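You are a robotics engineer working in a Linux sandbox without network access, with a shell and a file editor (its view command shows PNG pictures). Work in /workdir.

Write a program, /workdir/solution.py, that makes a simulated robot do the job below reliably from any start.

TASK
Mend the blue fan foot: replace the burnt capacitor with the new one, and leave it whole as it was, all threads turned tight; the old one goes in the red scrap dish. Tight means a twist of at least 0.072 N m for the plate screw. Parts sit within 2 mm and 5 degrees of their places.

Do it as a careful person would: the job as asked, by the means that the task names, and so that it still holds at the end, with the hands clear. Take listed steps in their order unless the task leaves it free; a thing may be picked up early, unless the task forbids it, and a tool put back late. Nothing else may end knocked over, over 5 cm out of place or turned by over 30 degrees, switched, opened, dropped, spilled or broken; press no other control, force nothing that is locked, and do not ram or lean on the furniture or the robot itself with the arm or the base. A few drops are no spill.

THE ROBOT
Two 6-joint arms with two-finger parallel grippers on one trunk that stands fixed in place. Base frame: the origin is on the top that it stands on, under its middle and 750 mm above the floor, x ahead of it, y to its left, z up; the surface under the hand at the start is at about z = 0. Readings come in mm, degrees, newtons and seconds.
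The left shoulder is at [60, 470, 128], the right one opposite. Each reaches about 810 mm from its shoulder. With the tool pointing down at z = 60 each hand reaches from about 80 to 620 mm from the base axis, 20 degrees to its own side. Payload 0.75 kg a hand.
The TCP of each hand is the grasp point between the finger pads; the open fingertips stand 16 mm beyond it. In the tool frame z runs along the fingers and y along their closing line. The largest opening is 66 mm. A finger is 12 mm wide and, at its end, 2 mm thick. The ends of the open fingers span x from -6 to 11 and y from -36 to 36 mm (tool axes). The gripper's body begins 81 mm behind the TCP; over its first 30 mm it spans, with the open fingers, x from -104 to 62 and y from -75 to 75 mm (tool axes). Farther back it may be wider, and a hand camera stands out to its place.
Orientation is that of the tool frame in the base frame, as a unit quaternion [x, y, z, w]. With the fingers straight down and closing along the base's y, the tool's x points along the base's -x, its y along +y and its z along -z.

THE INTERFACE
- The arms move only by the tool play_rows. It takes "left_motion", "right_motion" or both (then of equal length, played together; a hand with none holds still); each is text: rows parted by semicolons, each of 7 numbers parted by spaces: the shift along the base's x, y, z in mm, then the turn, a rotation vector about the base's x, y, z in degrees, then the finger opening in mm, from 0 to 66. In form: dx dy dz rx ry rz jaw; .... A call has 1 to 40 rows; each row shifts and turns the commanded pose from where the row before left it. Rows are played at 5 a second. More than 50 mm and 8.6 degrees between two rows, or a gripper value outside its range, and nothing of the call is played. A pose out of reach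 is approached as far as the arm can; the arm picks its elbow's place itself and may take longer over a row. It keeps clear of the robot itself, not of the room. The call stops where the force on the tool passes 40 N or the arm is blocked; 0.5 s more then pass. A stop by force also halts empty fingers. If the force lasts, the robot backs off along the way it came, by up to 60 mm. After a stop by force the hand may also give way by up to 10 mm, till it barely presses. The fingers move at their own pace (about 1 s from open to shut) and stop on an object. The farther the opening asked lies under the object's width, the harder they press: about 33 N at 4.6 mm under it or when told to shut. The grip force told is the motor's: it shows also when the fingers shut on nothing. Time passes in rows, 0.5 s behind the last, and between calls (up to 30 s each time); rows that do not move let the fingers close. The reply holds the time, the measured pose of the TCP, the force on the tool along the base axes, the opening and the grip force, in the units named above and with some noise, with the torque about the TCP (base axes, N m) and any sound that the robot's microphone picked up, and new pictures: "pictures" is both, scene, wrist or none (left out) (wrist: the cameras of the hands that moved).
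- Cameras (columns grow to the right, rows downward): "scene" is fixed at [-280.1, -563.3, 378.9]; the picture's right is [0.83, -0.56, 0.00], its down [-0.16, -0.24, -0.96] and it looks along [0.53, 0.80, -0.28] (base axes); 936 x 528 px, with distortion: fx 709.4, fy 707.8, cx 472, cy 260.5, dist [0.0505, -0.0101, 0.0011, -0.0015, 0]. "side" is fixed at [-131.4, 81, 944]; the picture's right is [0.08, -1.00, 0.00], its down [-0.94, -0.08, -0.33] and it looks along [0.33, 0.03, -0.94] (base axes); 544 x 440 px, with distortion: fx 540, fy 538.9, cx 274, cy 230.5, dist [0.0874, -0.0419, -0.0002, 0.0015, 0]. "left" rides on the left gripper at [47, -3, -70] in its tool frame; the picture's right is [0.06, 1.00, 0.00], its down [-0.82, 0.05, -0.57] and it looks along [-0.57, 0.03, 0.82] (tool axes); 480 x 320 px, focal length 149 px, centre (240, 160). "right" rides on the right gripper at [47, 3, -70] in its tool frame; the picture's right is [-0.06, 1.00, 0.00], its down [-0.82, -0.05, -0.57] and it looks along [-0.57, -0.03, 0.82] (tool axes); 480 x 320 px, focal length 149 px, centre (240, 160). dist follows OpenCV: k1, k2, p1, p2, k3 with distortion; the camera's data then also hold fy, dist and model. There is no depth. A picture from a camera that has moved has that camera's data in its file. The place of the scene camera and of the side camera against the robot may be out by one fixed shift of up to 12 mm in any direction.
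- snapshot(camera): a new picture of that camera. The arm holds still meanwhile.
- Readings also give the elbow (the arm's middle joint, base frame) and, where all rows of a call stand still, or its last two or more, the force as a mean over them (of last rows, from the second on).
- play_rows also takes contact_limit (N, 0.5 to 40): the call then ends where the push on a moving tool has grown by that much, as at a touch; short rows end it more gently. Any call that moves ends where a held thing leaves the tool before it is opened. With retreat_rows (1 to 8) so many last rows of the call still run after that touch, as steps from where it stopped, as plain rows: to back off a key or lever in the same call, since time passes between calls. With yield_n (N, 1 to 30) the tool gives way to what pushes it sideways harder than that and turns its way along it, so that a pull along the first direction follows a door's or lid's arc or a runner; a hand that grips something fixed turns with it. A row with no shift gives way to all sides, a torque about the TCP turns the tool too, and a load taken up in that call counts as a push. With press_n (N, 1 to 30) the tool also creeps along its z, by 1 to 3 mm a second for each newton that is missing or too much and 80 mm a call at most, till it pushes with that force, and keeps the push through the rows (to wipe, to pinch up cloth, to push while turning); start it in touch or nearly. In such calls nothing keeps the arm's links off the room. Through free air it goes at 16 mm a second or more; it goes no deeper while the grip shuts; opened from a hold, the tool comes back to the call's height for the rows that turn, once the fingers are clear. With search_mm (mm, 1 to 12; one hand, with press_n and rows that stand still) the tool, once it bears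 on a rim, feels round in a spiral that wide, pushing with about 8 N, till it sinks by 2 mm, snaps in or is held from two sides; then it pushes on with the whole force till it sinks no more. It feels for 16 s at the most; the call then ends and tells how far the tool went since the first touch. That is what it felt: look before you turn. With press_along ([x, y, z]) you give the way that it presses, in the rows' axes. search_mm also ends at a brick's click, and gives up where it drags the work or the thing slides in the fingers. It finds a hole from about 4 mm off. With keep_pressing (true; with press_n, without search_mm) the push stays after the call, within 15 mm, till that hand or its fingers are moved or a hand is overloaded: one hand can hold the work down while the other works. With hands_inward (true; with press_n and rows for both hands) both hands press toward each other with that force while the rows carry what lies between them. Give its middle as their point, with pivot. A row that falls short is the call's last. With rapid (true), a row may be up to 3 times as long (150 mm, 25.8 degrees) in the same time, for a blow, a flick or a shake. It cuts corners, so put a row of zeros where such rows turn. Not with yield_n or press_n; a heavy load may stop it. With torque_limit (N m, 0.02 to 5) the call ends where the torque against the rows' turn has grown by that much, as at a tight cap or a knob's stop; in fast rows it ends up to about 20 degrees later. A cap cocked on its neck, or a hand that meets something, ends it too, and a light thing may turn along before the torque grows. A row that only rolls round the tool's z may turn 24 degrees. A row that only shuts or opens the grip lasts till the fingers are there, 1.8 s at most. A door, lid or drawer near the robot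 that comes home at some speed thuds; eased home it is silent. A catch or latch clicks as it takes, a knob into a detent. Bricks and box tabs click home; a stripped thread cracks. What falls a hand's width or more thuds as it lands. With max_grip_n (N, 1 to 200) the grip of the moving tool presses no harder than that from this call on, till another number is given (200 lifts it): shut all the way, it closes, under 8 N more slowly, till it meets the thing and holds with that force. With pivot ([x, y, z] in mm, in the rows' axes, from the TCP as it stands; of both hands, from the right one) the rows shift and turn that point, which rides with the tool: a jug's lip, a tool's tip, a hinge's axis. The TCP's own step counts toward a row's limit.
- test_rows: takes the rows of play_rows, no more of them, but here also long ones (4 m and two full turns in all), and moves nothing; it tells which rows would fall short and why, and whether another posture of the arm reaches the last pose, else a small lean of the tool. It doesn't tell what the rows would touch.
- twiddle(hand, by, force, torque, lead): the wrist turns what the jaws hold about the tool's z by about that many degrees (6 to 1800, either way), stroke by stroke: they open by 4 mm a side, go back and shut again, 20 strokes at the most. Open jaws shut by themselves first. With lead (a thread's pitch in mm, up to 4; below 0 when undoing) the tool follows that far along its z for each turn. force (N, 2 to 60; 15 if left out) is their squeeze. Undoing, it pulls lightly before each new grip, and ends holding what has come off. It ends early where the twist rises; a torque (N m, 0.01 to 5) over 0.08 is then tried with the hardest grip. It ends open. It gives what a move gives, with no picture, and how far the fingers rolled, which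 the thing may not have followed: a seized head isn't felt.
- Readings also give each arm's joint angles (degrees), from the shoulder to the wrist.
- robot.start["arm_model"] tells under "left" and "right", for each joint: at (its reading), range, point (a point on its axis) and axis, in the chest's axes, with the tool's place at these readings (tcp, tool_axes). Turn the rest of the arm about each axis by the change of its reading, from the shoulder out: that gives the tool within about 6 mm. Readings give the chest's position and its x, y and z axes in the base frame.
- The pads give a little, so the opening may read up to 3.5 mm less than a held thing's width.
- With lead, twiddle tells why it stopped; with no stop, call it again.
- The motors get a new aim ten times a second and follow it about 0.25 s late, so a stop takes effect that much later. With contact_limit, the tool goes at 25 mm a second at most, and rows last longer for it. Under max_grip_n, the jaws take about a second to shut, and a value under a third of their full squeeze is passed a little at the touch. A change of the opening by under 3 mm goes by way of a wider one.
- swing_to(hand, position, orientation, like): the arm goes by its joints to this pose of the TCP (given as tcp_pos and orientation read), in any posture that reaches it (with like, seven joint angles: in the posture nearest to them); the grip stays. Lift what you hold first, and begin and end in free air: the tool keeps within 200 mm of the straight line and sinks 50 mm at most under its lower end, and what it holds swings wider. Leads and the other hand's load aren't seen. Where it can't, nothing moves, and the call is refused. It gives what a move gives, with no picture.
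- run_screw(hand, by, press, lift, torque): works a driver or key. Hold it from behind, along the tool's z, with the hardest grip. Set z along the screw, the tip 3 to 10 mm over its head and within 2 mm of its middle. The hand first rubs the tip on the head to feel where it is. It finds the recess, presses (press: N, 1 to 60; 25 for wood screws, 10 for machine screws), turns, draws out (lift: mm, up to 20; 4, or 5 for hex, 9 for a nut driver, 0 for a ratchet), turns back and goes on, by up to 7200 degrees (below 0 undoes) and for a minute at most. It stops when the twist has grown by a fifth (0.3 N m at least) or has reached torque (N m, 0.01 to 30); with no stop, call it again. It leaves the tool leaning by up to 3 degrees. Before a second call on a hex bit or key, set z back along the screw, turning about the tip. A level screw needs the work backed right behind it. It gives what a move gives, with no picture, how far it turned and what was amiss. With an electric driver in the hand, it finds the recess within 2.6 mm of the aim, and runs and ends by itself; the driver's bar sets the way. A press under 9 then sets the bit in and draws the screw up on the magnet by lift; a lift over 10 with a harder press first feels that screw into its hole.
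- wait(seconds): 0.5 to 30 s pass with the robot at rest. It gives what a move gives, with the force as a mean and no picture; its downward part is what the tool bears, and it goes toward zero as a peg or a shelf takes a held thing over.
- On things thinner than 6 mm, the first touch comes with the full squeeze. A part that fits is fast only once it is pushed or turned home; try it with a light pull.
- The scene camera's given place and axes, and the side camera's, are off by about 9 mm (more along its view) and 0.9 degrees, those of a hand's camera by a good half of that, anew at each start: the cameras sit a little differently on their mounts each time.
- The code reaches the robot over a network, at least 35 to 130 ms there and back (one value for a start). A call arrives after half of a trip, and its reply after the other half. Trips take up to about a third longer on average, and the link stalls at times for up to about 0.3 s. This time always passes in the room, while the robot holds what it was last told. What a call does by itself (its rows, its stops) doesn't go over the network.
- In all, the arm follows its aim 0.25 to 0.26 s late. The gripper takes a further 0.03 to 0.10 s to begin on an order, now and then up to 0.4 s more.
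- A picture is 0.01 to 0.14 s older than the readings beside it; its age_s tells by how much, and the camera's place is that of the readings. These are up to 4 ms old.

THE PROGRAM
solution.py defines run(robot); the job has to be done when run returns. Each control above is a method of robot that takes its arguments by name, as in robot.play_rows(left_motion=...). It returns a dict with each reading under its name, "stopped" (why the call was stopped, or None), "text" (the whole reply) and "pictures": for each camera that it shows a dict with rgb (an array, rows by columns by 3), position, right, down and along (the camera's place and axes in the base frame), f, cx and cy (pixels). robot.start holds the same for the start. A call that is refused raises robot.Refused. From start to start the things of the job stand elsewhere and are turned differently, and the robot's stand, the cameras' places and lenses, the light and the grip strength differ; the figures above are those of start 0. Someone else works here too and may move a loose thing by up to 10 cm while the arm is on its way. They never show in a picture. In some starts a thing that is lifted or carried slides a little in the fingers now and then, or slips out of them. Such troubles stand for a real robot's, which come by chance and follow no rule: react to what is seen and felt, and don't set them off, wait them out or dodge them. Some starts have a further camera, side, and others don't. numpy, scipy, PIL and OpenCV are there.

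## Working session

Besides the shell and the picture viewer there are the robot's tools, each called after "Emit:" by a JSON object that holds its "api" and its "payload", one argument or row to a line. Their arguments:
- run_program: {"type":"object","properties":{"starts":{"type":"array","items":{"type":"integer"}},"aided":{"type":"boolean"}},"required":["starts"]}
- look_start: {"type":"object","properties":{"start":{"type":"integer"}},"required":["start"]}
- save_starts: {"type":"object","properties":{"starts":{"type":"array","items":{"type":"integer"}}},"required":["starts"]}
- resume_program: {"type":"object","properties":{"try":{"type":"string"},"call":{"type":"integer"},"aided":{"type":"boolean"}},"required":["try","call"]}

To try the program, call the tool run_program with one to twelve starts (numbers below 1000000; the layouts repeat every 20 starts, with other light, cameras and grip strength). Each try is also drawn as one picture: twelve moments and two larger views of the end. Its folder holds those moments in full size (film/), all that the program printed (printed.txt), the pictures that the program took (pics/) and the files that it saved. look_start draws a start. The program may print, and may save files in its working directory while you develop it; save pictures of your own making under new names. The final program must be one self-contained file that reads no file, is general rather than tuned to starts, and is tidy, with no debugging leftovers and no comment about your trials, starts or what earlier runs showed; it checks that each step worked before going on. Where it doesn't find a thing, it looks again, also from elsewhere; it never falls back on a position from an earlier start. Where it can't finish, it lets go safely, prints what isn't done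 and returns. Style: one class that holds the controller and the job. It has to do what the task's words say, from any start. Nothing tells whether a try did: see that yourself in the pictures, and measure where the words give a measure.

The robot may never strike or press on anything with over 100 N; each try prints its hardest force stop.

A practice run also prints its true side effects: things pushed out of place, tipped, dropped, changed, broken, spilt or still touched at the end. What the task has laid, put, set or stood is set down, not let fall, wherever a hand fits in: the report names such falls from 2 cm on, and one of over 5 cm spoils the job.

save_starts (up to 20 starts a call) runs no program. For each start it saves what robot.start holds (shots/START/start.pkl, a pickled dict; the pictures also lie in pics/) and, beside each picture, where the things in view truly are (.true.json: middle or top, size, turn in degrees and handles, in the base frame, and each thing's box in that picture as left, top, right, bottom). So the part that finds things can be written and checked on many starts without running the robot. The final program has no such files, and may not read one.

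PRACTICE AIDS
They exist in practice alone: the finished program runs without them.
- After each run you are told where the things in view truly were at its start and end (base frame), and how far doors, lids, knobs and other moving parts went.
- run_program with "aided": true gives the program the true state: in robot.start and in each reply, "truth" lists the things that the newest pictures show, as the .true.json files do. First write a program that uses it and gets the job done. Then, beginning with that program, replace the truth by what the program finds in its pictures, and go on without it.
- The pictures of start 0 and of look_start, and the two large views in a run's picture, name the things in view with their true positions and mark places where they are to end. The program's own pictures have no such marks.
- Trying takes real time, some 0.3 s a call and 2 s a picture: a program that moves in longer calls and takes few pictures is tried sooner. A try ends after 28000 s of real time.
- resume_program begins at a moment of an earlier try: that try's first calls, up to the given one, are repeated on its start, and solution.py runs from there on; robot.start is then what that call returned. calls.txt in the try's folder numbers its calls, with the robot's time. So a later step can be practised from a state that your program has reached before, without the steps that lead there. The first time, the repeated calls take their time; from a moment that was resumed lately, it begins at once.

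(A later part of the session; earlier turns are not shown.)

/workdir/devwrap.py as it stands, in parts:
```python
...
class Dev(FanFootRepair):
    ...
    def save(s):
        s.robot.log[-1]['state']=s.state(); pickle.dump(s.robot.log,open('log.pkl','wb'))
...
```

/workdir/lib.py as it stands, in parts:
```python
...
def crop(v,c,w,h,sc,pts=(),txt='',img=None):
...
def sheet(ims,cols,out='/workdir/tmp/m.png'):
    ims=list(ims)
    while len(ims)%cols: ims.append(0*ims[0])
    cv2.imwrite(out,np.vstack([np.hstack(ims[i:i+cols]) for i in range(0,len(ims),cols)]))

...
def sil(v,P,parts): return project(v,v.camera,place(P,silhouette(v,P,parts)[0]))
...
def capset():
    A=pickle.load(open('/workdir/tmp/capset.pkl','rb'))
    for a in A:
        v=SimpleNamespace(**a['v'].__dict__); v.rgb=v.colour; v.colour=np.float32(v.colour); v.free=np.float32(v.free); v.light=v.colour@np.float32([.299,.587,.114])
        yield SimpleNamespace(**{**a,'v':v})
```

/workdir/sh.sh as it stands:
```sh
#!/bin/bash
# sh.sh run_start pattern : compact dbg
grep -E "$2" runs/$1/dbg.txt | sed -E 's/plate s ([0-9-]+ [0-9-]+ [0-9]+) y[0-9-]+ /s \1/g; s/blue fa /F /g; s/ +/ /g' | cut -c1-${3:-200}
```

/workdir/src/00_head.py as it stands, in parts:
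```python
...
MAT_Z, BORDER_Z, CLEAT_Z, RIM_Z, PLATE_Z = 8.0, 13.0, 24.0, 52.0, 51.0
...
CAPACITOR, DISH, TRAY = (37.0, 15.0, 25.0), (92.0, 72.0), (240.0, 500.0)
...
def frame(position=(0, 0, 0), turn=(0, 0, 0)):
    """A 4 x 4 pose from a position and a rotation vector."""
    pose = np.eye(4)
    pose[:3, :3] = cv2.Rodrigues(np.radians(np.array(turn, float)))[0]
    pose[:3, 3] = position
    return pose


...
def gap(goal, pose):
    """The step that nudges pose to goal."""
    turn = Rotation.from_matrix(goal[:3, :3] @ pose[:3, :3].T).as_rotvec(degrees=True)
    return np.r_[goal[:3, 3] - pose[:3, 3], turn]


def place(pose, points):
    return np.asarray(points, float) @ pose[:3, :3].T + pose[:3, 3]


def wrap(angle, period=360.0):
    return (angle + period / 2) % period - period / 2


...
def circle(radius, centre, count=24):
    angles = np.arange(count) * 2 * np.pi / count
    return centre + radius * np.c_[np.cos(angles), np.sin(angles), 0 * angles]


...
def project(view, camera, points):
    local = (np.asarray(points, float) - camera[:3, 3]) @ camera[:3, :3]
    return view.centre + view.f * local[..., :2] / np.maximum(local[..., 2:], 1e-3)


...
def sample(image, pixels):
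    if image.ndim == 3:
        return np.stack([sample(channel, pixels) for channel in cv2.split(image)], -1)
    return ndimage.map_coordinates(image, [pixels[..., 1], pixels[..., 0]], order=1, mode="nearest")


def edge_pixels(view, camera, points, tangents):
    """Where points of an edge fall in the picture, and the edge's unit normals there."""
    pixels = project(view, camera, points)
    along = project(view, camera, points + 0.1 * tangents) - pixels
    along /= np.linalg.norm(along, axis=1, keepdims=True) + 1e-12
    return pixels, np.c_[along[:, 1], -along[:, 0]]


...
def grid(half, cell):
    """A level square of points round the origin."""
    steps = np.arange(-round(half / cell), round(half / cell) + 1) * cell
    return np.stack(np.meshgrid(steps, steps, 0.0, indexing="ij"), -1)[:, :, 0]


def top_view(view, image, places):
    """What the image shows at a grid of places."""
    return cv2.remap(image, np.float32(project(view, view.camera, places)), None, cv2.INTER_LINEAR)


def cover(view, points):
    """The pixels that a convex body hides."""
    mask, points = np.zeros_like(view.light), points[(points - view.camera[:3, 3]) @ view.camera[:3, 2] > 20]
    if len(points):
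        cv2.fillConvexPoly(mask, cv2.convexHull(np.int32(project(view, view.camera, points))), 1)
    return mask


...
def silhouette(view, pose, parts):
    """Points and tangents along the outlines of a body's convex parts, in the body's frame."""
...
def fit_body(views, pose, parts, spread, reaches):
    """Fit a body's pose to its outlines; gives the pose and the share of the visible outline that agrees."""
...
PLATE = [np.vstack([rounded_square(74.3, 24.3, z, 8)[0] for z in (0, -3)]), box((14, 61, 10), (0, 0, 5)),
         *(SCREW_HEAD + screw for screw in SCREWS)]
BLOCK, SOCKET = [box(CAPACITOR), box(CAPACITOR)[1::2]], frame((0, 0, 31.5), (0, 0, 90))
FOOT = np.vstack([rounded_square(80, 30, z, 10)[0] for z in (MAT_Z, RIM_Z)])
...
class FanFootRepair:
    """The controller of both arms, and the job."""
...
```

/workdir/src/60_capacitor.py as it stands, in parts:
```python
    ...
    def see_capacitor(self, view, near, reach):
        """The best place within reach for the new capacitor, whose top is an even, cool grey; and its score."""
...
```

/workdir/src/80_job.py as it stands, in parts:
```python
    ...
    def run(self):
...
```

View /workdir/tmp/m.png

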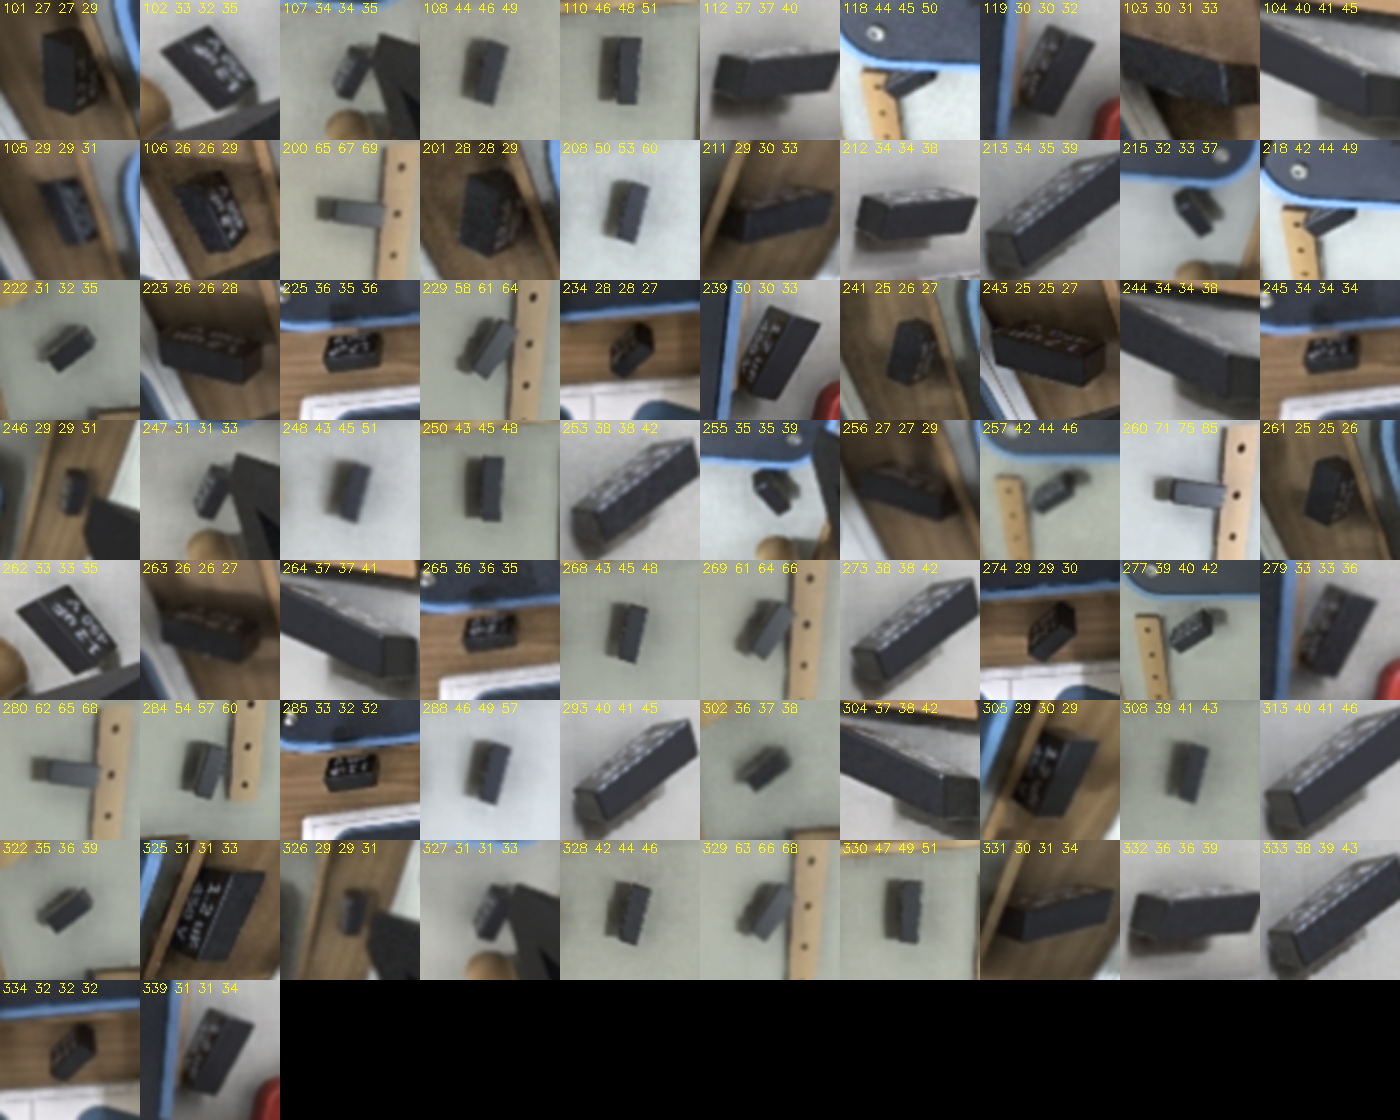

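```bash
cd /workdir && for d in runs/037_* runs/038_*; do echo "${d:14} $(./sh.sh $(basename $d) 'plan|above|peck' 100 | head -3 | tr '\n' ' ' | sed 's/new cap//g; s/ y[-0-9]*//g') n=$(grep -c peck $d/dbg.txt)"; done | cut -c1-230
```

```text
265 plan right 15.0 [ 0.00 -0.00 0.00] plan left 37.0 [90.00 -0.00 0.00] plan left 37.0 [90.00 -0.00 0.00]  n=1
273 plan left 15.0 [ 0.00 -0.00 0.00] above [-0.57 1.13 41.90]  185 -32 46 t2 | F 186 -31 30 t0 peck 12.1 [ 0.44 1.62 27.79]  186 -31 32 t0 | F 186 -31 30 t0  n=1
280 plan right 15.0 [ 0.00 -0.00 0.00] above [-0.28 -0.42 44.32]  187 -38 48 t1 | F 188 -37 30 t0 peck 16.2 [ 0.37 0.87 28.22]  188 -37 32 t0 | F 188 -37 30 t0  n=1
284 plan right 15.0 [ 0.00 -0.00 0.00] above [ 1.26 -0.16 43.04]  188 -37 45 t0 | F 187 -36 30 t0 peck 12.7 [-0.40 0.62 32.63]  187 -37 32 t0 | F 187 -37 30 t0  n=1
285 plan right 15.0 [ 0.00 -0.00 0.00] above [-0.84 0.26 44.22]  185 -19 48 t1 | F 187 -19 30 t0 peck 13.3 [ 0.56 0.98 28.21]  187 -19 32 t0 | F 187 -19 30 t0  n=1
288 plan right 37.0 [90.00 15.00 0.00] above [-0.40 0.24 44.80]  186 -33 49 t1 | F 185 -34 30 t0 peck 13.399999999999999 [-0.20 -0.43 27.00]  185 -34 32 t0 | F 185 -34 30 t0  n=1
293  n=0
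302 plan right 37.0 [90.00 15.00 0.00] above [ 0.05 -0.44 43.96]  188 -35 50 t6 | F 186 -34 30 t0 peck 27.0 [-0.42 1.00 29.16]  187 -34 36 t7 | F 186 -34 30 t0  n=30
304 plan right 15.0 [ 0.00 -0.00 0.00] above [-0.13 -0.11 45.03]  187 -37 48 t1 | F 187 -35 30 t0 peck 13.600000000000001 [-0.54 1.02 28.93]  187 -36 32 t0 | F 187 -36 30 t0  n=1
305 plan right 15.0 [ 0.00 -0.00 0.00] above [ 0.91 -0.48 43.63]  186 -27 43 t0 | F 186 -25 30 t0 peck 16.4 [ 0.36 0.45 32.55]  185 -25 32 t0 | F 185 -25 30 t0  n=1
308 plan right 37.0 [90.00 15.00 0.00] above [-0.33 -1.59 43.68]  187 -31 52 t8 | F 185 -30 30 t0 peck 27.1 [ 0.35 0.38 26.86]  187 -29 35 t9 | F 185 -30 30 t0  n=30
313 plan left 15.0 [ 0.00 -0.00 0.00] above [ 0.34 0.13 44.06]  184 -31 47 t2 | F 184 -29 30 t0 peck 16.9 [ 0.33 0.33 28.46]  184 -30 32 t0 | F 184 -30 30 t0  n=1
322 plan right 37.0 [90.00 15.00 0.00] above [-0.03 0.14 44.97]  188 -43 48 t1 | F 187 -43 30 t0 peck 14.2 [-0.69 0.30 29.07]  187 -43 32 t1 | F 187 -43 30 t0  n=1
325  n=0
326 plan left 15.0 [ 0.00 -0.00 0.00] above [-0.10 -0.24 43.87]  185 -48 46 t0 | F 185 -47 30 t0 peck 14.4 [ 0.40 0.28 29.39]  185 -47 32 t0 | F 185 -47 30 t0  n=1
327 plan right 15.0 [ 0.00 30.00 0.00] above [-0.27 -0.83 44.12]  185 -41 47 t1 | F 186 -40 30 t0 peck 13.8 [ 0.45 0.47 29.03]  186 -40 32 t0 | F 186 -40 30 t0  n=1
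328 plan right 37.0 [90.00 15.00 0.00] above [ 1.32 -0.08 44.30]  188 -39 47 t1 | F 186 -39 30 t0 peck 12.6 [-0.05 -0.25 29.45]  186 -39 32 t1 | F 186 -39 30 t0  n=1
329 plan right 15.0 [ 0.00 -0.00 0.00] above [ 0.10 0.12 44.01]  187 -47 46 t0 | F 187 -46 30 t0 peck 16.5 [-0.40 0.76 29.30]  187 -46 32 t1 | F 187 -46 30 t0  n=1
330 plan right 15.0 [ 0.00 30.00 0.00] above [-0.26 -0.38 45.07]  186 -48 47 t0 | F 186 -47 30 t0 peck 16.3 [-0.32 0.04 29.35]  186 -47 32 t0 | F 186 -47 30 t0  n=1
331 plan left 15.0 [180.00 -0.00 0.00] above [-0.22 0.42 44.41]  186 -42 45 t1 | F 187 -43 30 t0 peck 14.7 [-0.08 -0.02 30.49]  187 -43 32 t0 | F 187 -43 30 t0  n=1
332 plan left 15.0 [ 0.00 -0.00 0.00] above [ 0.49 -0.15 45.04]  188 -45 47 t1 | F 187 -43 30 t0 peck 27.1 [-0.52 1.55 29.65]  187 -43 33 t6 | F 187 -44 30 t0  n=7
333 plan left 15.0 [ 0.00 -0.00 0.00] above [-0.17 0.12 44.76]  185 -41 46 t0 | F 185 -41 30 t0 peck 14.600000000000001 [ 0.55 0.09 30.46]  185 -41 32 t0 | F 185 -41 30 t0  n=1
334  n=0
339  n=0
```

```bash
cd /workdir && cat > tmp/blk.py <<'E'
from lib import *
import time
def see(self,view,near,reach,parts=BLOCK):
    red, green, blue = cv2.split(np.log(view.colour + 10))
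    dark = blue - 1.5 * red
    free = view.free * (1 - cover(view, FOOT))
    if self.plate is not None:
        free *= 1 - cover(view, place(self.plate, PLATE[0]))
    if self.holder is not None:
        free *= 1 - cover(view, np.vstack([circle(19, self.holder + [0, 0, z]) for z in (25, 130)]))
    places = grid(reach + 30, 2) + [*near[:2], CAPACITOR[2] / 2]
    places[..., 2] += MAT_Z * (2 * abs(places[..., :2]) < TRAY).all(2)
    grey = free * (abs(blue - red - 0.07) < 0.17)
    plan = top_view(view, np.where(grey > 0, dark, -2.5), places)
    blob = cv2.GaussianBlur(plan, (0, 0), 3) - cv2.GaussianBlur(plan, (0, 0), 9)
    blob *= (blob == cv2.dilate(blob, np.ones((7, 7)))) & (np.linalg.norm(places[..., :2] - near[:2], axis=2) < reach) & (abs(places[..., 0] - 40) < 160)
    shifts, best = grid(10.5, 1.5).reshape(-1, 1, 3), (None, 0.0)
    allr=[]
    for index in np.argsort(-blob, axis=None)[:6]:
        if blob.flat[index]<0.02: break
        b=(None,0)
        for yaw in range(0, 180, 9):
            pose = frame(places.reshape(-1, 3)[index], (0, 0, yaw))
            points, tangents = silhouette(view, pose, BLOCK[:1])
            points = place(pose, points)
            normals = edge_pixels(view, view.camera, points, tangents @ pose[:3, :3].T)[1]
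            normals *= max(1.5, 1.5*view.f / np.linalg.norm(view.camera[:3, 3] - pose[:3, 3]))
            pixels = project(view, view.camera, points + shifts)
            seen = sample(free, pixels + normals)
            step = np.clip((sample(dark, pixels - normals) - sample(dark, pixels + normals)) / C, -1, 1)
            score = (step * seen * sample(grey, pixels - 1.5*normals)).sum(1) / np.maximum(seen.sum(1), 0.8 * len(points))
            if score.max() > b[1]:
                b = frame(shifts[score.argmax(), 0]) @ pose, score.max()
        if b[0] is not None: allr.append(b)
    return sorted(allr,key=lambda b:-b[1])
C=float(sys.argv[1]) if len(sys.argv)>1 else 0.25
if __name__=='__main__':
  R=[];t=time.time()
  for i,a in enumerate(capset()):
    if a.plate is None: continue
    res=see(a,a.v,a.tool[:3,3],160)
    good=[b for b in res if np.linalg.norm(b[0][:2,3]-a.P[:2,3])<20]; bad=[b for b in res if np.linalg.norm(b[0][:2,3]-a.P[:2,3])>=30]
    e=gap(good[0][0],a.P) if good else np.full(6,np.nan)
    old=FanFootRepair.see_capacitor(a,a.v,a.P[:3,3],30)[1]
    R.append([i,int(a.run[9:]),a.n,np.linalg.norm(a.v.camera[:3,3]-a.P[:3,3]),good[0][1] if good else 0,bad[0][1] if bad else 0,e[0],e[1],wrap(e[5],180),old,*(bad[0][0][:2,3] if bad else (0,0))])
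  R=np.array(R); print(len(R),(time.time()-t)/len(R)); np.save('tmp/R.npy',R)
  print('good',np.percentile(R[:,4],[0,2,5,10,25,50]),'bad',np.percentile(R[:,5],[50,75,90,98,100]),'old',np.percentile(R[:,9],[0,2,5,10,25,50]))
  print(R[(R[:,4]<R[:,5]+.1)|(R[:,4]<.5)|(abs(R[:,8])>15)][:30])
E
./py tmp/blk.py
```

```text
154 0.6623872487575977
good [0.00 0.00 0.00 0.00 0.00 0.00] bad [0.18 0.24 0.34 0.45 0.56] old [0.00 0.00 0.00 0.26 2.98 4.11]
[[  67.00  211.00  231.00  334.10    0.00    0.05     nan     nan     nan    0.00   23.11  245.51]
 [  68.00  211.00  233.00  230.78    0.32    0.26    3.68   18.67  -88.00    4.57  106.75  126.61]
 [  86.00  200.00  261.00  306.31    0.00    0.05     nan     nan     nan    0.00  -72.95 -253.27]
 [  87.00  200.00  265.00  321.69    0.00    0.32     nan     nan     nan    3.10  -87.75 -341.81]
 [  88.00  200.00  267.00  160.88    0.00    0.15     nan     nan     nan    4.16   21.68 -230.72]
 [  89.00  200.00  269.00  128.19    0.00    0.06     nan     nan     nan    2.97   40.87 -119.54]
 [  93.00  201.00  256.00  254.43    0.00    0.24     nan     nan     nan    3.22  106.21  123.13]
 [  94.00  201.00  260.00  155.65    0.00    0.00     nan     nan     nan    5.71    0.00    0.00]
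 [  96.00  201.00  266.00  239.89    0.00    0.27     nan     nan     nan    5.13  105.72 -148.65]
 [ 107.00  218.00  259.00  311.30    0.00    0.02     nan     nan     nan    2.61  -68.21 -258.43]
 [ 109.00  218.00  263.00  108.54    0.00    0.15     nan     nan     nan    3.99   60.69  -71.97]
 [ 112.00  222.00  260.00  306.15    0.00    0.16     nan     nan     nan    3.85  -81.21 -248.82]
 [ 116.00  223.00  278.00  252.92    0.00    0.26     nan     nan     nan    4.20  107.89  120.21]
 [ 119.00  223.00  288.00  241.05    0.00    0.24     nan     nan     nan    0.00  101.93 -152.02]
 [ 122.00  225.00  293.00  355.94    0.00    0.22     nan     nan     nan    3.32   25.96  234.24]
 [ 123.00  225.00  297.00  160.30    0.00    0.07     nan     nan     nan    4.06   78.03  -49.67]
 [ 124.00  225.00  299.00  127.02    0.42    0.08   -5.17   -1.07   -2.00    4.09   64.87  -40.84]
 [ 125.00  225.00  316.00  225.28    0.00    0.24     nan     nan     nan    4.73  104.09  115.81]
 [ 126.00  225.00  339.00  268.85    0.00    0.23     nan     nan     nan    3.71  103.66 -150.49]
 [ 129.00  229.00  260.00  306.57    0.00    0.03     nan     nan     nan    2.10  -42.74 -257.19]
 [ 130.00  229.00  262.00  162.52    0.00    0.13     nan     nan     nan    6.28  -92.94 -237.85]
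 [ 142.00  239.00  258.00  167.89    0.00    0.00     nan     nan     nan    7.39    0.00    0.00]
 [ 143.00  239.00  260.00  130.24    0.00    0.10     nan     nan     nan    7.34 -117.74   61.20]
 [ 147.00  241.00  217.00  223.15    0.00    0.30     nan     nan     nan    4.82   -2.51 -103.22]
 [ 148.00  241.00  254.00  245.35    0.00    0.22     nan     nan     nan    3.49  105.85  120.13]
 [ 149.00  241.00  258.00  164.20    0.00    0.00     nan     nan     nan    6.26    0.00    0.00]
 [ 150.00  241.00  260.00  131.00    0.00    0.00     nan     nan     nan    6.85    0.00    0.00]
 [ 152.00  243.00  272.00  252.19    0.00    0.24     nan     nan     nan    0.00  103.54  118.44]
 [ 160.00  246.00  268.00  354.50    0.00    0.19     nan     nan     nan    0.00  108.42  240.75]
 [ 161.00  246.00  270.00  229.24    0.00    0.22     nan     nan     nan    5.92  107.58  118.48]]
```

```bash
cd /workdir && cat > tmp/x.py <<'E'
from lib import *
sys.path.insert(0,'tmp')
from blk import see
ims=[]
for i,a in enumerate(capset()):
    if i in (88,94,109,142,130,149):
        v=a.v; res=see(a,v,a.tool[:3,3],160); print(i,a.P[:3,3],[(b[0][:3,3],round(b[1],2)) for b in res])
        ims.append(crop(v,(240,160),480,320,1,[sil(v,a.P,BLOCK[:1])]+[sil(v,b[0],BLOCK[:1]) for b in res],i))
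sheet(ims,3)
E
./py tmp/x.py
```

```text
88 [ -46.71 -191.49   21.00] [(array([  21.68, -230.72,   20.50]), np.float32(0.15))]
94 [138.47 -31.42  13.00] []
109 [ -48.91 -109.16   21.00] [(array([-32.31, -93.97,  20.50]), np.float32(0.55)), (array([ 60.69, -71.97,  20.50]), np.float32(0.15)), (array([ -89.81, -156.47,   20.50]), np.float32(0.14)), (array([-110.31, -128.47,   20.50]), np.float32(0.13)), (array([ -78.81, -161.97,   20.50]), np.float32(0.07)), (array([  25.69, -126.97,   20.50]), np.float32(0.07))]
130 [ -50.53 -186.35   21.00] [(array([ -92.94, -237.85,   20.50]), np.float32(0.13)), (array([-108.94, -225.85,   20.50]), np.float32(0.1))]
142 [ 17.90 111.44  21.00] []
149 [137.15 -26.80  13.00] []
```

View /workdir/tmp/m.png

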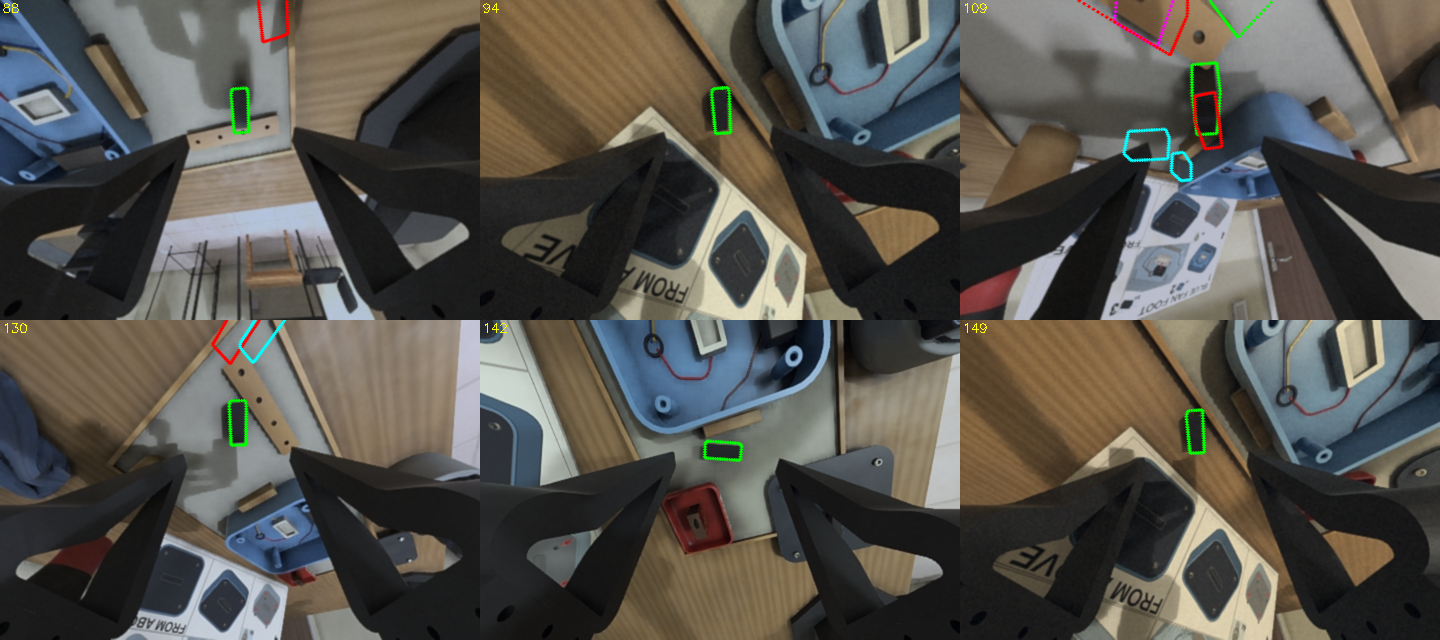

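```bash
cd /workdir && cat > tmp/x.py <<'E'
from lib import *
for i,a in enumerate(capset()):
    if i in (88,94,109,142,130,149):
        view=a.v;pose=a.P
        red, green, blue = cv2.split(np.log(view.colour + 10)); dark=blue-1.5*red
        points, tangents = silhouette(view, pose, BLOCK[:1]); points = place(pose, points)
        px,normals = edge_pixels(view, view.camera, points, tangents @ pose[:3, :3].T)
        print(((px-px.mean(0))*normals).sum(1).mean(), sample(dark,px+2*normals).mean(),sample(dark,px-2*normals).mean(),sample(blue-red,px-2*normals).mean(),sample(cover(view,FOOT),px).mean(),sample(view.free,px).mean())
E
./py tmp/x.py
```

```text
11.80969322227614 -2.3551557 -2.0781183 0.009475932 0.0 1.0
12.491552136392821 -2.4498382 -2.204627 -0.17425323 0.0 1.0
18.948688244087037 -2.2480795 -2.0453713 -0.073049866 0.18855466 1.0
11.81866636257875 -2.2562737 -1.9519837 0.05244148 0.0 1.0
11.855007312050219 -2.24537 -2.0026245 0.051002517 0.0 1.0
11.477943659191931 -2.5100648 -2.0859208 -0.13717979 0.0 1.0
```

```bash
cd /workdir && cat > tmp/blk.py <<'E'
from lib import *
import time
def see(self, view, near, reach, W=(0.3,0.9), G=0.16, E=0.03):
        red, green, blue = cv2.split(np.log(view.colour + 10))
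        cool = blue - W[0] * red - W[1] * green
        grey = view.free * (abs(blue - red - 0.07) < G) * (abs(green - red - 0.01) < 0.08) * (green < 4.62)
        grey *= 1 - cover(view, FOOT)
        if self.plate is not None:
            grey *= 1 - cover(view, place(self.plate, PLATE[0]))
        if self.holder is not None:
            grey *= 1 - cover(view, np.vstack([circle(19, self.holder + [0, 0, z]) for z in (25, 130)]))
        layers, out = cv2.merge([cool, cool ** 2, grey]), []
        for yaw in range(0, 180, 9):
            middle, local = frame((*near[:2], 0), (0, 0, yaw)), grid(reach + 25, 1.5)
            places, toward = place(middle, local), place(np.linalg.inv(middle), view.camera[:3, 3]) - local
            places[..., 2] += MAT_Z * (2 * abs(places[..., :2]) < TRAY).all(2)
            floor, top = top_view(view, cool, places), top_view(view, layers, places + [0, 0, CAPACITOR[2]])
            mean, square, share = cv2.split(cv2.blur(top, (7, 23)))
            sides = mean - np.array([
                np.where(sign * toward[..., axis] > CAPACITOR[axis] / 2,
                         *(np.roll(cv2.blur(plan, strip), -sign * out, axis) for plan in (floor, top[..., 0])))
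                for axis, strip, out in ((0, (9, 3), 14), (1, (3, 23), 7)) for sign in (-1, 1)])
            score = (sides.min(0) + sides.mean(0)) / (2 * np.sqrt(abs(square - mean ** 2)) + E)
            score *= (share > 0.85) & (sides.min(0) > 0.01) & (abs(places[..., 0] - 50) < 170)
            score *= np.linalg.norm(local, axis=2) < reach
            d=np.linalg.norm(places[...,:2]-self.P[:2,3],axis=2); row=[]
            for m in (d<20,d>35):
                _, peak, _, (j, i) = cv2.minMaxLoc(score*m)
                row.append((frame(places[i, j] + [0, 0, CAPACITOR[2] / 2], (0, 0, yaw)), peak))
            out.append(row)
        return [max((o[k] for o in out),key=lambda b:b[1]) for k in (0,1)]
def test(kw):
  R=[];t=time.time()
  for i,a in enumerate(capset()):
    if a.plate is None or sample(cover(a.v,FOOT),project(a.v,a.v.camera,place(a.P,BLOCK[1]))).mean()>0: continue
    good,bad=see(a,a.v,a.tool[:3,3],150,**kw)
    e=gap(good[0],a.P)
    R.append([i,int(a.run[9:]),a.n,np.linalg.norm(a.v.camera[:3,3]-a.P[:3,3]),good[1],bad[1],e[0],e[1],wrap(e[5],180),*bad[0][:2,3]])
  R=np.array(R)
  print(kw,len(R),'%.2f'%((time.time()-t)/len(R)),'good',np.percentile(R[:,4],[0,2,5,10,25,50]),'bad',np.percentile(R[:,5],[50,75,90,98,100]),'lost',(R[:,4]<=R[:,5]).sum(),'yaw',(abs(R[:,8])>15).sum(),flush=True)
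  return R
if __name__=='__main__':
  from multiprocessing import Pool
  cv2.setNumThreads(1)
  with Pool(2) as p: RR=p.map(test,eval(sys.argv[1]))
  R=RR[0]; print(R[(R[:,4]<R[:,5]+.5)|(R[:,4]<2.5)|(abs(R[:,8])>15)][:20])
E
time ./py tmp/blk.py "[{},dict(W=(0.8,0.7),E=0.06)]"
```

```text
{} 151 0.33 good [0.00 0.00 2.49 2.78 3.58 4.62] bad [1.32 1.97 2.82 3.29 3.75] lost 9 yaw 8
{'W': (0.8, 0.7), 'E': 0.06} 151 0.37 good [0.00 0.00 1.71 2.06 2.92 3.97] bad [1.39 2.60 3.38 3.95 4.10] lost 18 yaw 8
[[  69.00  211.00  235.00  159.06   -0.00    1.52 -179.33 -174.57  -16.00   10.92  119.19]
 [  86.00  200.00  261.00  306.31    2.06   -0.00    9.26   -1.78   10.00 -164.95 -325.27]
 [ 118.00  223.00  284.00  121.31   -0.00    1.46 -178.66 -175.06   22.00  206.35   -0.60]
 [ 129.00  229.00  260.00  306.57    2.32   -0.00    3.58   -2.58   -6.00 -166.24 -325.19]
 [ 183.00  253.00  256.00  317.51    2.48    2.53    5.70   -0.34  -31.00  181.31  157.77]
 [ 234.00  277.00  230.00  227.32    0.00    1.38 -138.86  -48.89  -34.00 -119.86   48.26]
 [ 243.00  265.00  251.00  158.37    2.68    3.10   -0.99   -1.21   -3.00  212.13    6.84]
 [ 248.00  265.00  270.00  134.54   -0.00    1.69 -178.71 -176.83   87.00  210.76   56.37]
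 [ 251.00  273.00  255.00  322.67    2.88    1.47    6.58    0.25  -31.00   92.06  134.99]
 [ 296.00  305.00  251.00  160.69    3.21    2.78   -1.27   -0.79   -3.00  207.59   11.63]
 [ 306.00  313.00  256.00  311.46    2.48    2.60    9.37    4.76   -5.00  187.39  122.85]
 [ 307.00  313.00  270.00  346.06    2.91    3.03    2.93    3.15  -23.00  188.41  162.34]
 [ 319.00  326.00  243.00  354.48    2.51    2.05   -4.49    1.34    5.00  102.08  219.01]
 [ 362.00  333.00  255.00  312.70    2.55    2.81    6.36    0.32  -39.00  181.05  139.95]]
real	0m57.049s
user	1m41.673s
sys	0m4.785s
```

```bash
cd /workdir && sed -i 's/abs(places\[..., 0\] - 50) < 170/abs(places[..., 0] - 15) < 160/' tmp/blk.py && ./py tmp/blk.py "[{},dict(W=(0.2,0.9),E=0.025)]" && cat > tmp/x.py <<'E'
from lib import *
ims=[]
for i,a in enumerate(capset()):
    if i in (69,118,234,248):
        v=a.v
        ims.append(crop(v,project(v,v.camera,a.P[:3,3]),120,120,2.5,[sil(v,a.P,BLOCK[:1])[::3]],i))
sheet(ims,4)
E
./py tmp/x.py
```

```text
{'W': (0.2, 0.9), 'E': 0.025} 151 0.34 good [0.00 0.00 2.23 2.91 3.62 4.58] bad [0.00 1.34 2.02 3.23 3.76] lost 5 yaw 5
{} 151 0.37 good [0.00 0.00 2.49 2.78 3.58 4.62] bad [0.00 1.33 1.89 3.22 3.62] lost 4 yaw 8
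[[  69.00  211.00  235.00  159.06   -0.00    1.52 -179.33 -174.57  -16.00   10.92  119.19]
 [  86.00  200.00  261.00  306.31    2.06   -0.00    9.26   -1.78   10.00 -164.95 -325.27]
 [ 118.00  223.00  284.00  121.31   -0.00   -0.00 -178.66 -175.06   22.00  -26.62 -205.38]
 [ 129.00  229.00  260.00  306.57    2.32   -0.00    3.58   -2.58   -6.00 -166.24 -325.19]
 [ 183.00  253.00  256.00  317.51    2.48    1.89    5.70   -0.34  -31.00  173.64  129.92]
 [ 234.00  277.00  230.00  227.32    0.00    2.60 -138.86  -48.89  -34.00 -131.23   47.22]
 [ 248.00  265.00  270.00  134.54   -0.00   -0.00 -178.71 -176.83   87.00  -19.90  -74.59]
 [ 251.00  273.00  255.00  322.67    2.88    1.47    6.58    0.25  -31.00   92.06  134.99]
 [ 253.00  273.00  259.00  172.39    3.59    3.35    1.82   -1.49    5.00 -130.21   47.04]
 [ 306.00  313.00  256.00  311.46    2.48    2.37    9.37    4.76   -5.00  173.03  133.64]
 [ 307.00  313.00  270.00  346.06    2.91    1.47    2.93    3.15  -23.00   10.31  112.99]
 [ 319.00  326.00  243.00  354.48    2.51    2.05   -4.49    1.34    5.00  102.08  219.01]
 [ 362.00  333.00  255.00  312.70    2.55    1.25    6.36    0.32  -39.00   12.33  104.85]
 [ 363.00  333.00  257.00  196.70    3.37    3.27    0.27   -0.81   -3.00 -129.26   54.87]]
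```

View /workdir/tmp/m.png

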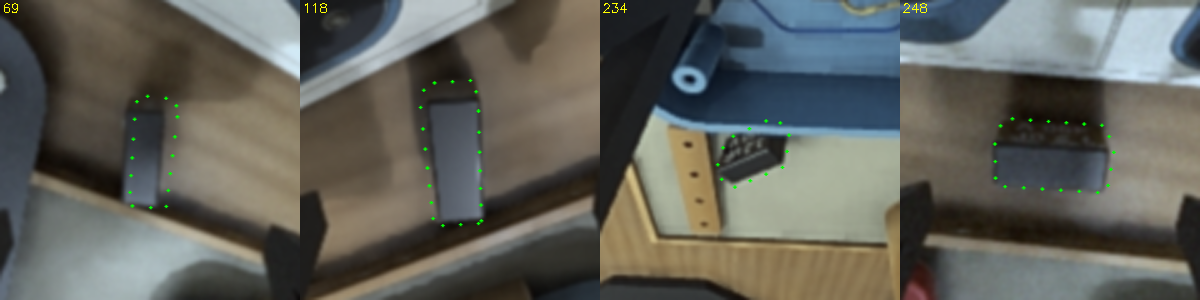

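```bash
cd /workdir && sed -i 's/abs(places\[..., 0\] - 15) < 160/abs(places[..., 0] - 30) < 147/; s/abs(blue - red - 0.07) < G) \* (abs(green - red - 0.01) < 0.08) \* (green < 4.62)/abs(blue - red - 0.13) < G) * (abs(green - red - 0.03) < 0.1) * (green < L)/; s/G=0.16/G=0.22, L=4.75/' tmp/blk.py && ./py tmp/blk.py "[{},dict(L=4.62)]" && cat > tmp/x.py <<'E'
from lib import *
sys.path.insert(0,'tmp')
from blk import see
R=[]
for i,a in enumerate(capset()):
    d=np.linalg.norm(a.v.camera[:3,3]-a.P[:3,3])
    if a.plate is None or d>215 or np.linalg.norm(a.tool[:2,3]-a.P[:2,3])>60: continue
    (pose,score),_=see(a,a.v,a.P[:3,3],30); row=[i,d,score]
    for parts in (BLOCK[1:],BLOCK,BLOCK[:1]):
        q,ag=fit_body([a.v], pose, parts, (2, 2, 0.5, 0.1, 0.1, 5), (2.5, 1.5, 1.5))
        e=gap(q,a.P); row+=[ag,*(e[:3]@a.tool[:3,:3])[:2],wrap(e[5],180)]
    R.append(row)
R=np.array(R); print(len(R)); print(np.percentile(R,[0,5,25,50,75,95,100],axis=0)[:,1:])
E
./py tmp/x.py
```

```text
{'L': 4.62} 151 0.31 good [0.00 2.06 2.51 2.81 3.62 4.66] bad [0.00 1.28 1.70 2.37 3.84] lost 3 yaw 7
{} 151 0.32 good [0.00 2.48 2.64 2.91 3.73 4.66] bad [1.00 1.58 2.02 2.38 3.84] lost 1 yaw 5
[[ 129.00  229.00  260.00  306.57    2.32    1.81    3.58   -2.58   -6.00   56.56 -234.63]
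 [ 183.00  253.00  256.00  317.51    2.48    2.37    5.70   -0.34  -31.00  175.59  132.65]
 [ 234.00  277.00  230.00  227.32    0.00    0.91 -138.86  -48.89  -34.00 -116.65   42.96]
 [ 251.00  273.00  255.00  322.67    2.88    1.47    6.58    0.25  -31.00   92.06  134.99]
 [ 306.00  313.00  256.00  311.46    2.48    2.37    9.37    4.76   -5.00  173.03  133.64]
 [ 307.00  313.00  270.00  346.06    2.91    1.47    2.93    3.15  -23.00   10.31  112.99]
 [ 319.00  326.00  243.00  354.48    2.51    2.05   -4.49    1.34    5.00  102.08  219.01]
 [ 334.00  328.00  261.00  168.54    2.73    2.24    2.35   -1.31    3.00   94.27 -156.52]
 [ 362.00  333.00  255.00  312.70    2.55    1.25    6.36    0.32  -39.00   12.33  104.85]]
95
[[108.54   2.69   0.46  -2.89  -6.16  -1.66   0.46  -3.01  -6.14  -1.51   0.45  -2.86  -6.21  -1.87]
 [121.04   3.33   0.56  -2.22  -3.49  -0.75   0.63  -2.33  -3.47  -0.80   0.58  -2.02  -3.63  -0.98]
 [130.49   4.28   0.75  -0.71  -1.99   0.15   0.76  -0.75  -2.02   0.15   0.70  -0.67  -2.02  -0.01]
 [156.78   5.11   0.83   0.08  -0.44   0.72   0.83   0.07  -0.42   0.66   0.81   0.08  -0.47   0.62]
 [168.21   6.08   0.93   0.83   0.22   1.42   0.90   0.72   0.23   1.28   0.87   0.74   0.18   1.40]
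 [203.15   7.32   1.00   1.80   1.61   3.18   0.95   1.59   1.63   2.94   0.92   2.20   1.64   2.80]
 [208.68   8.94   1.00   3.55   2.50   9.63   0.98   3.28   2.59   9.60   0.98   5.06   2.50   9.54]]
```

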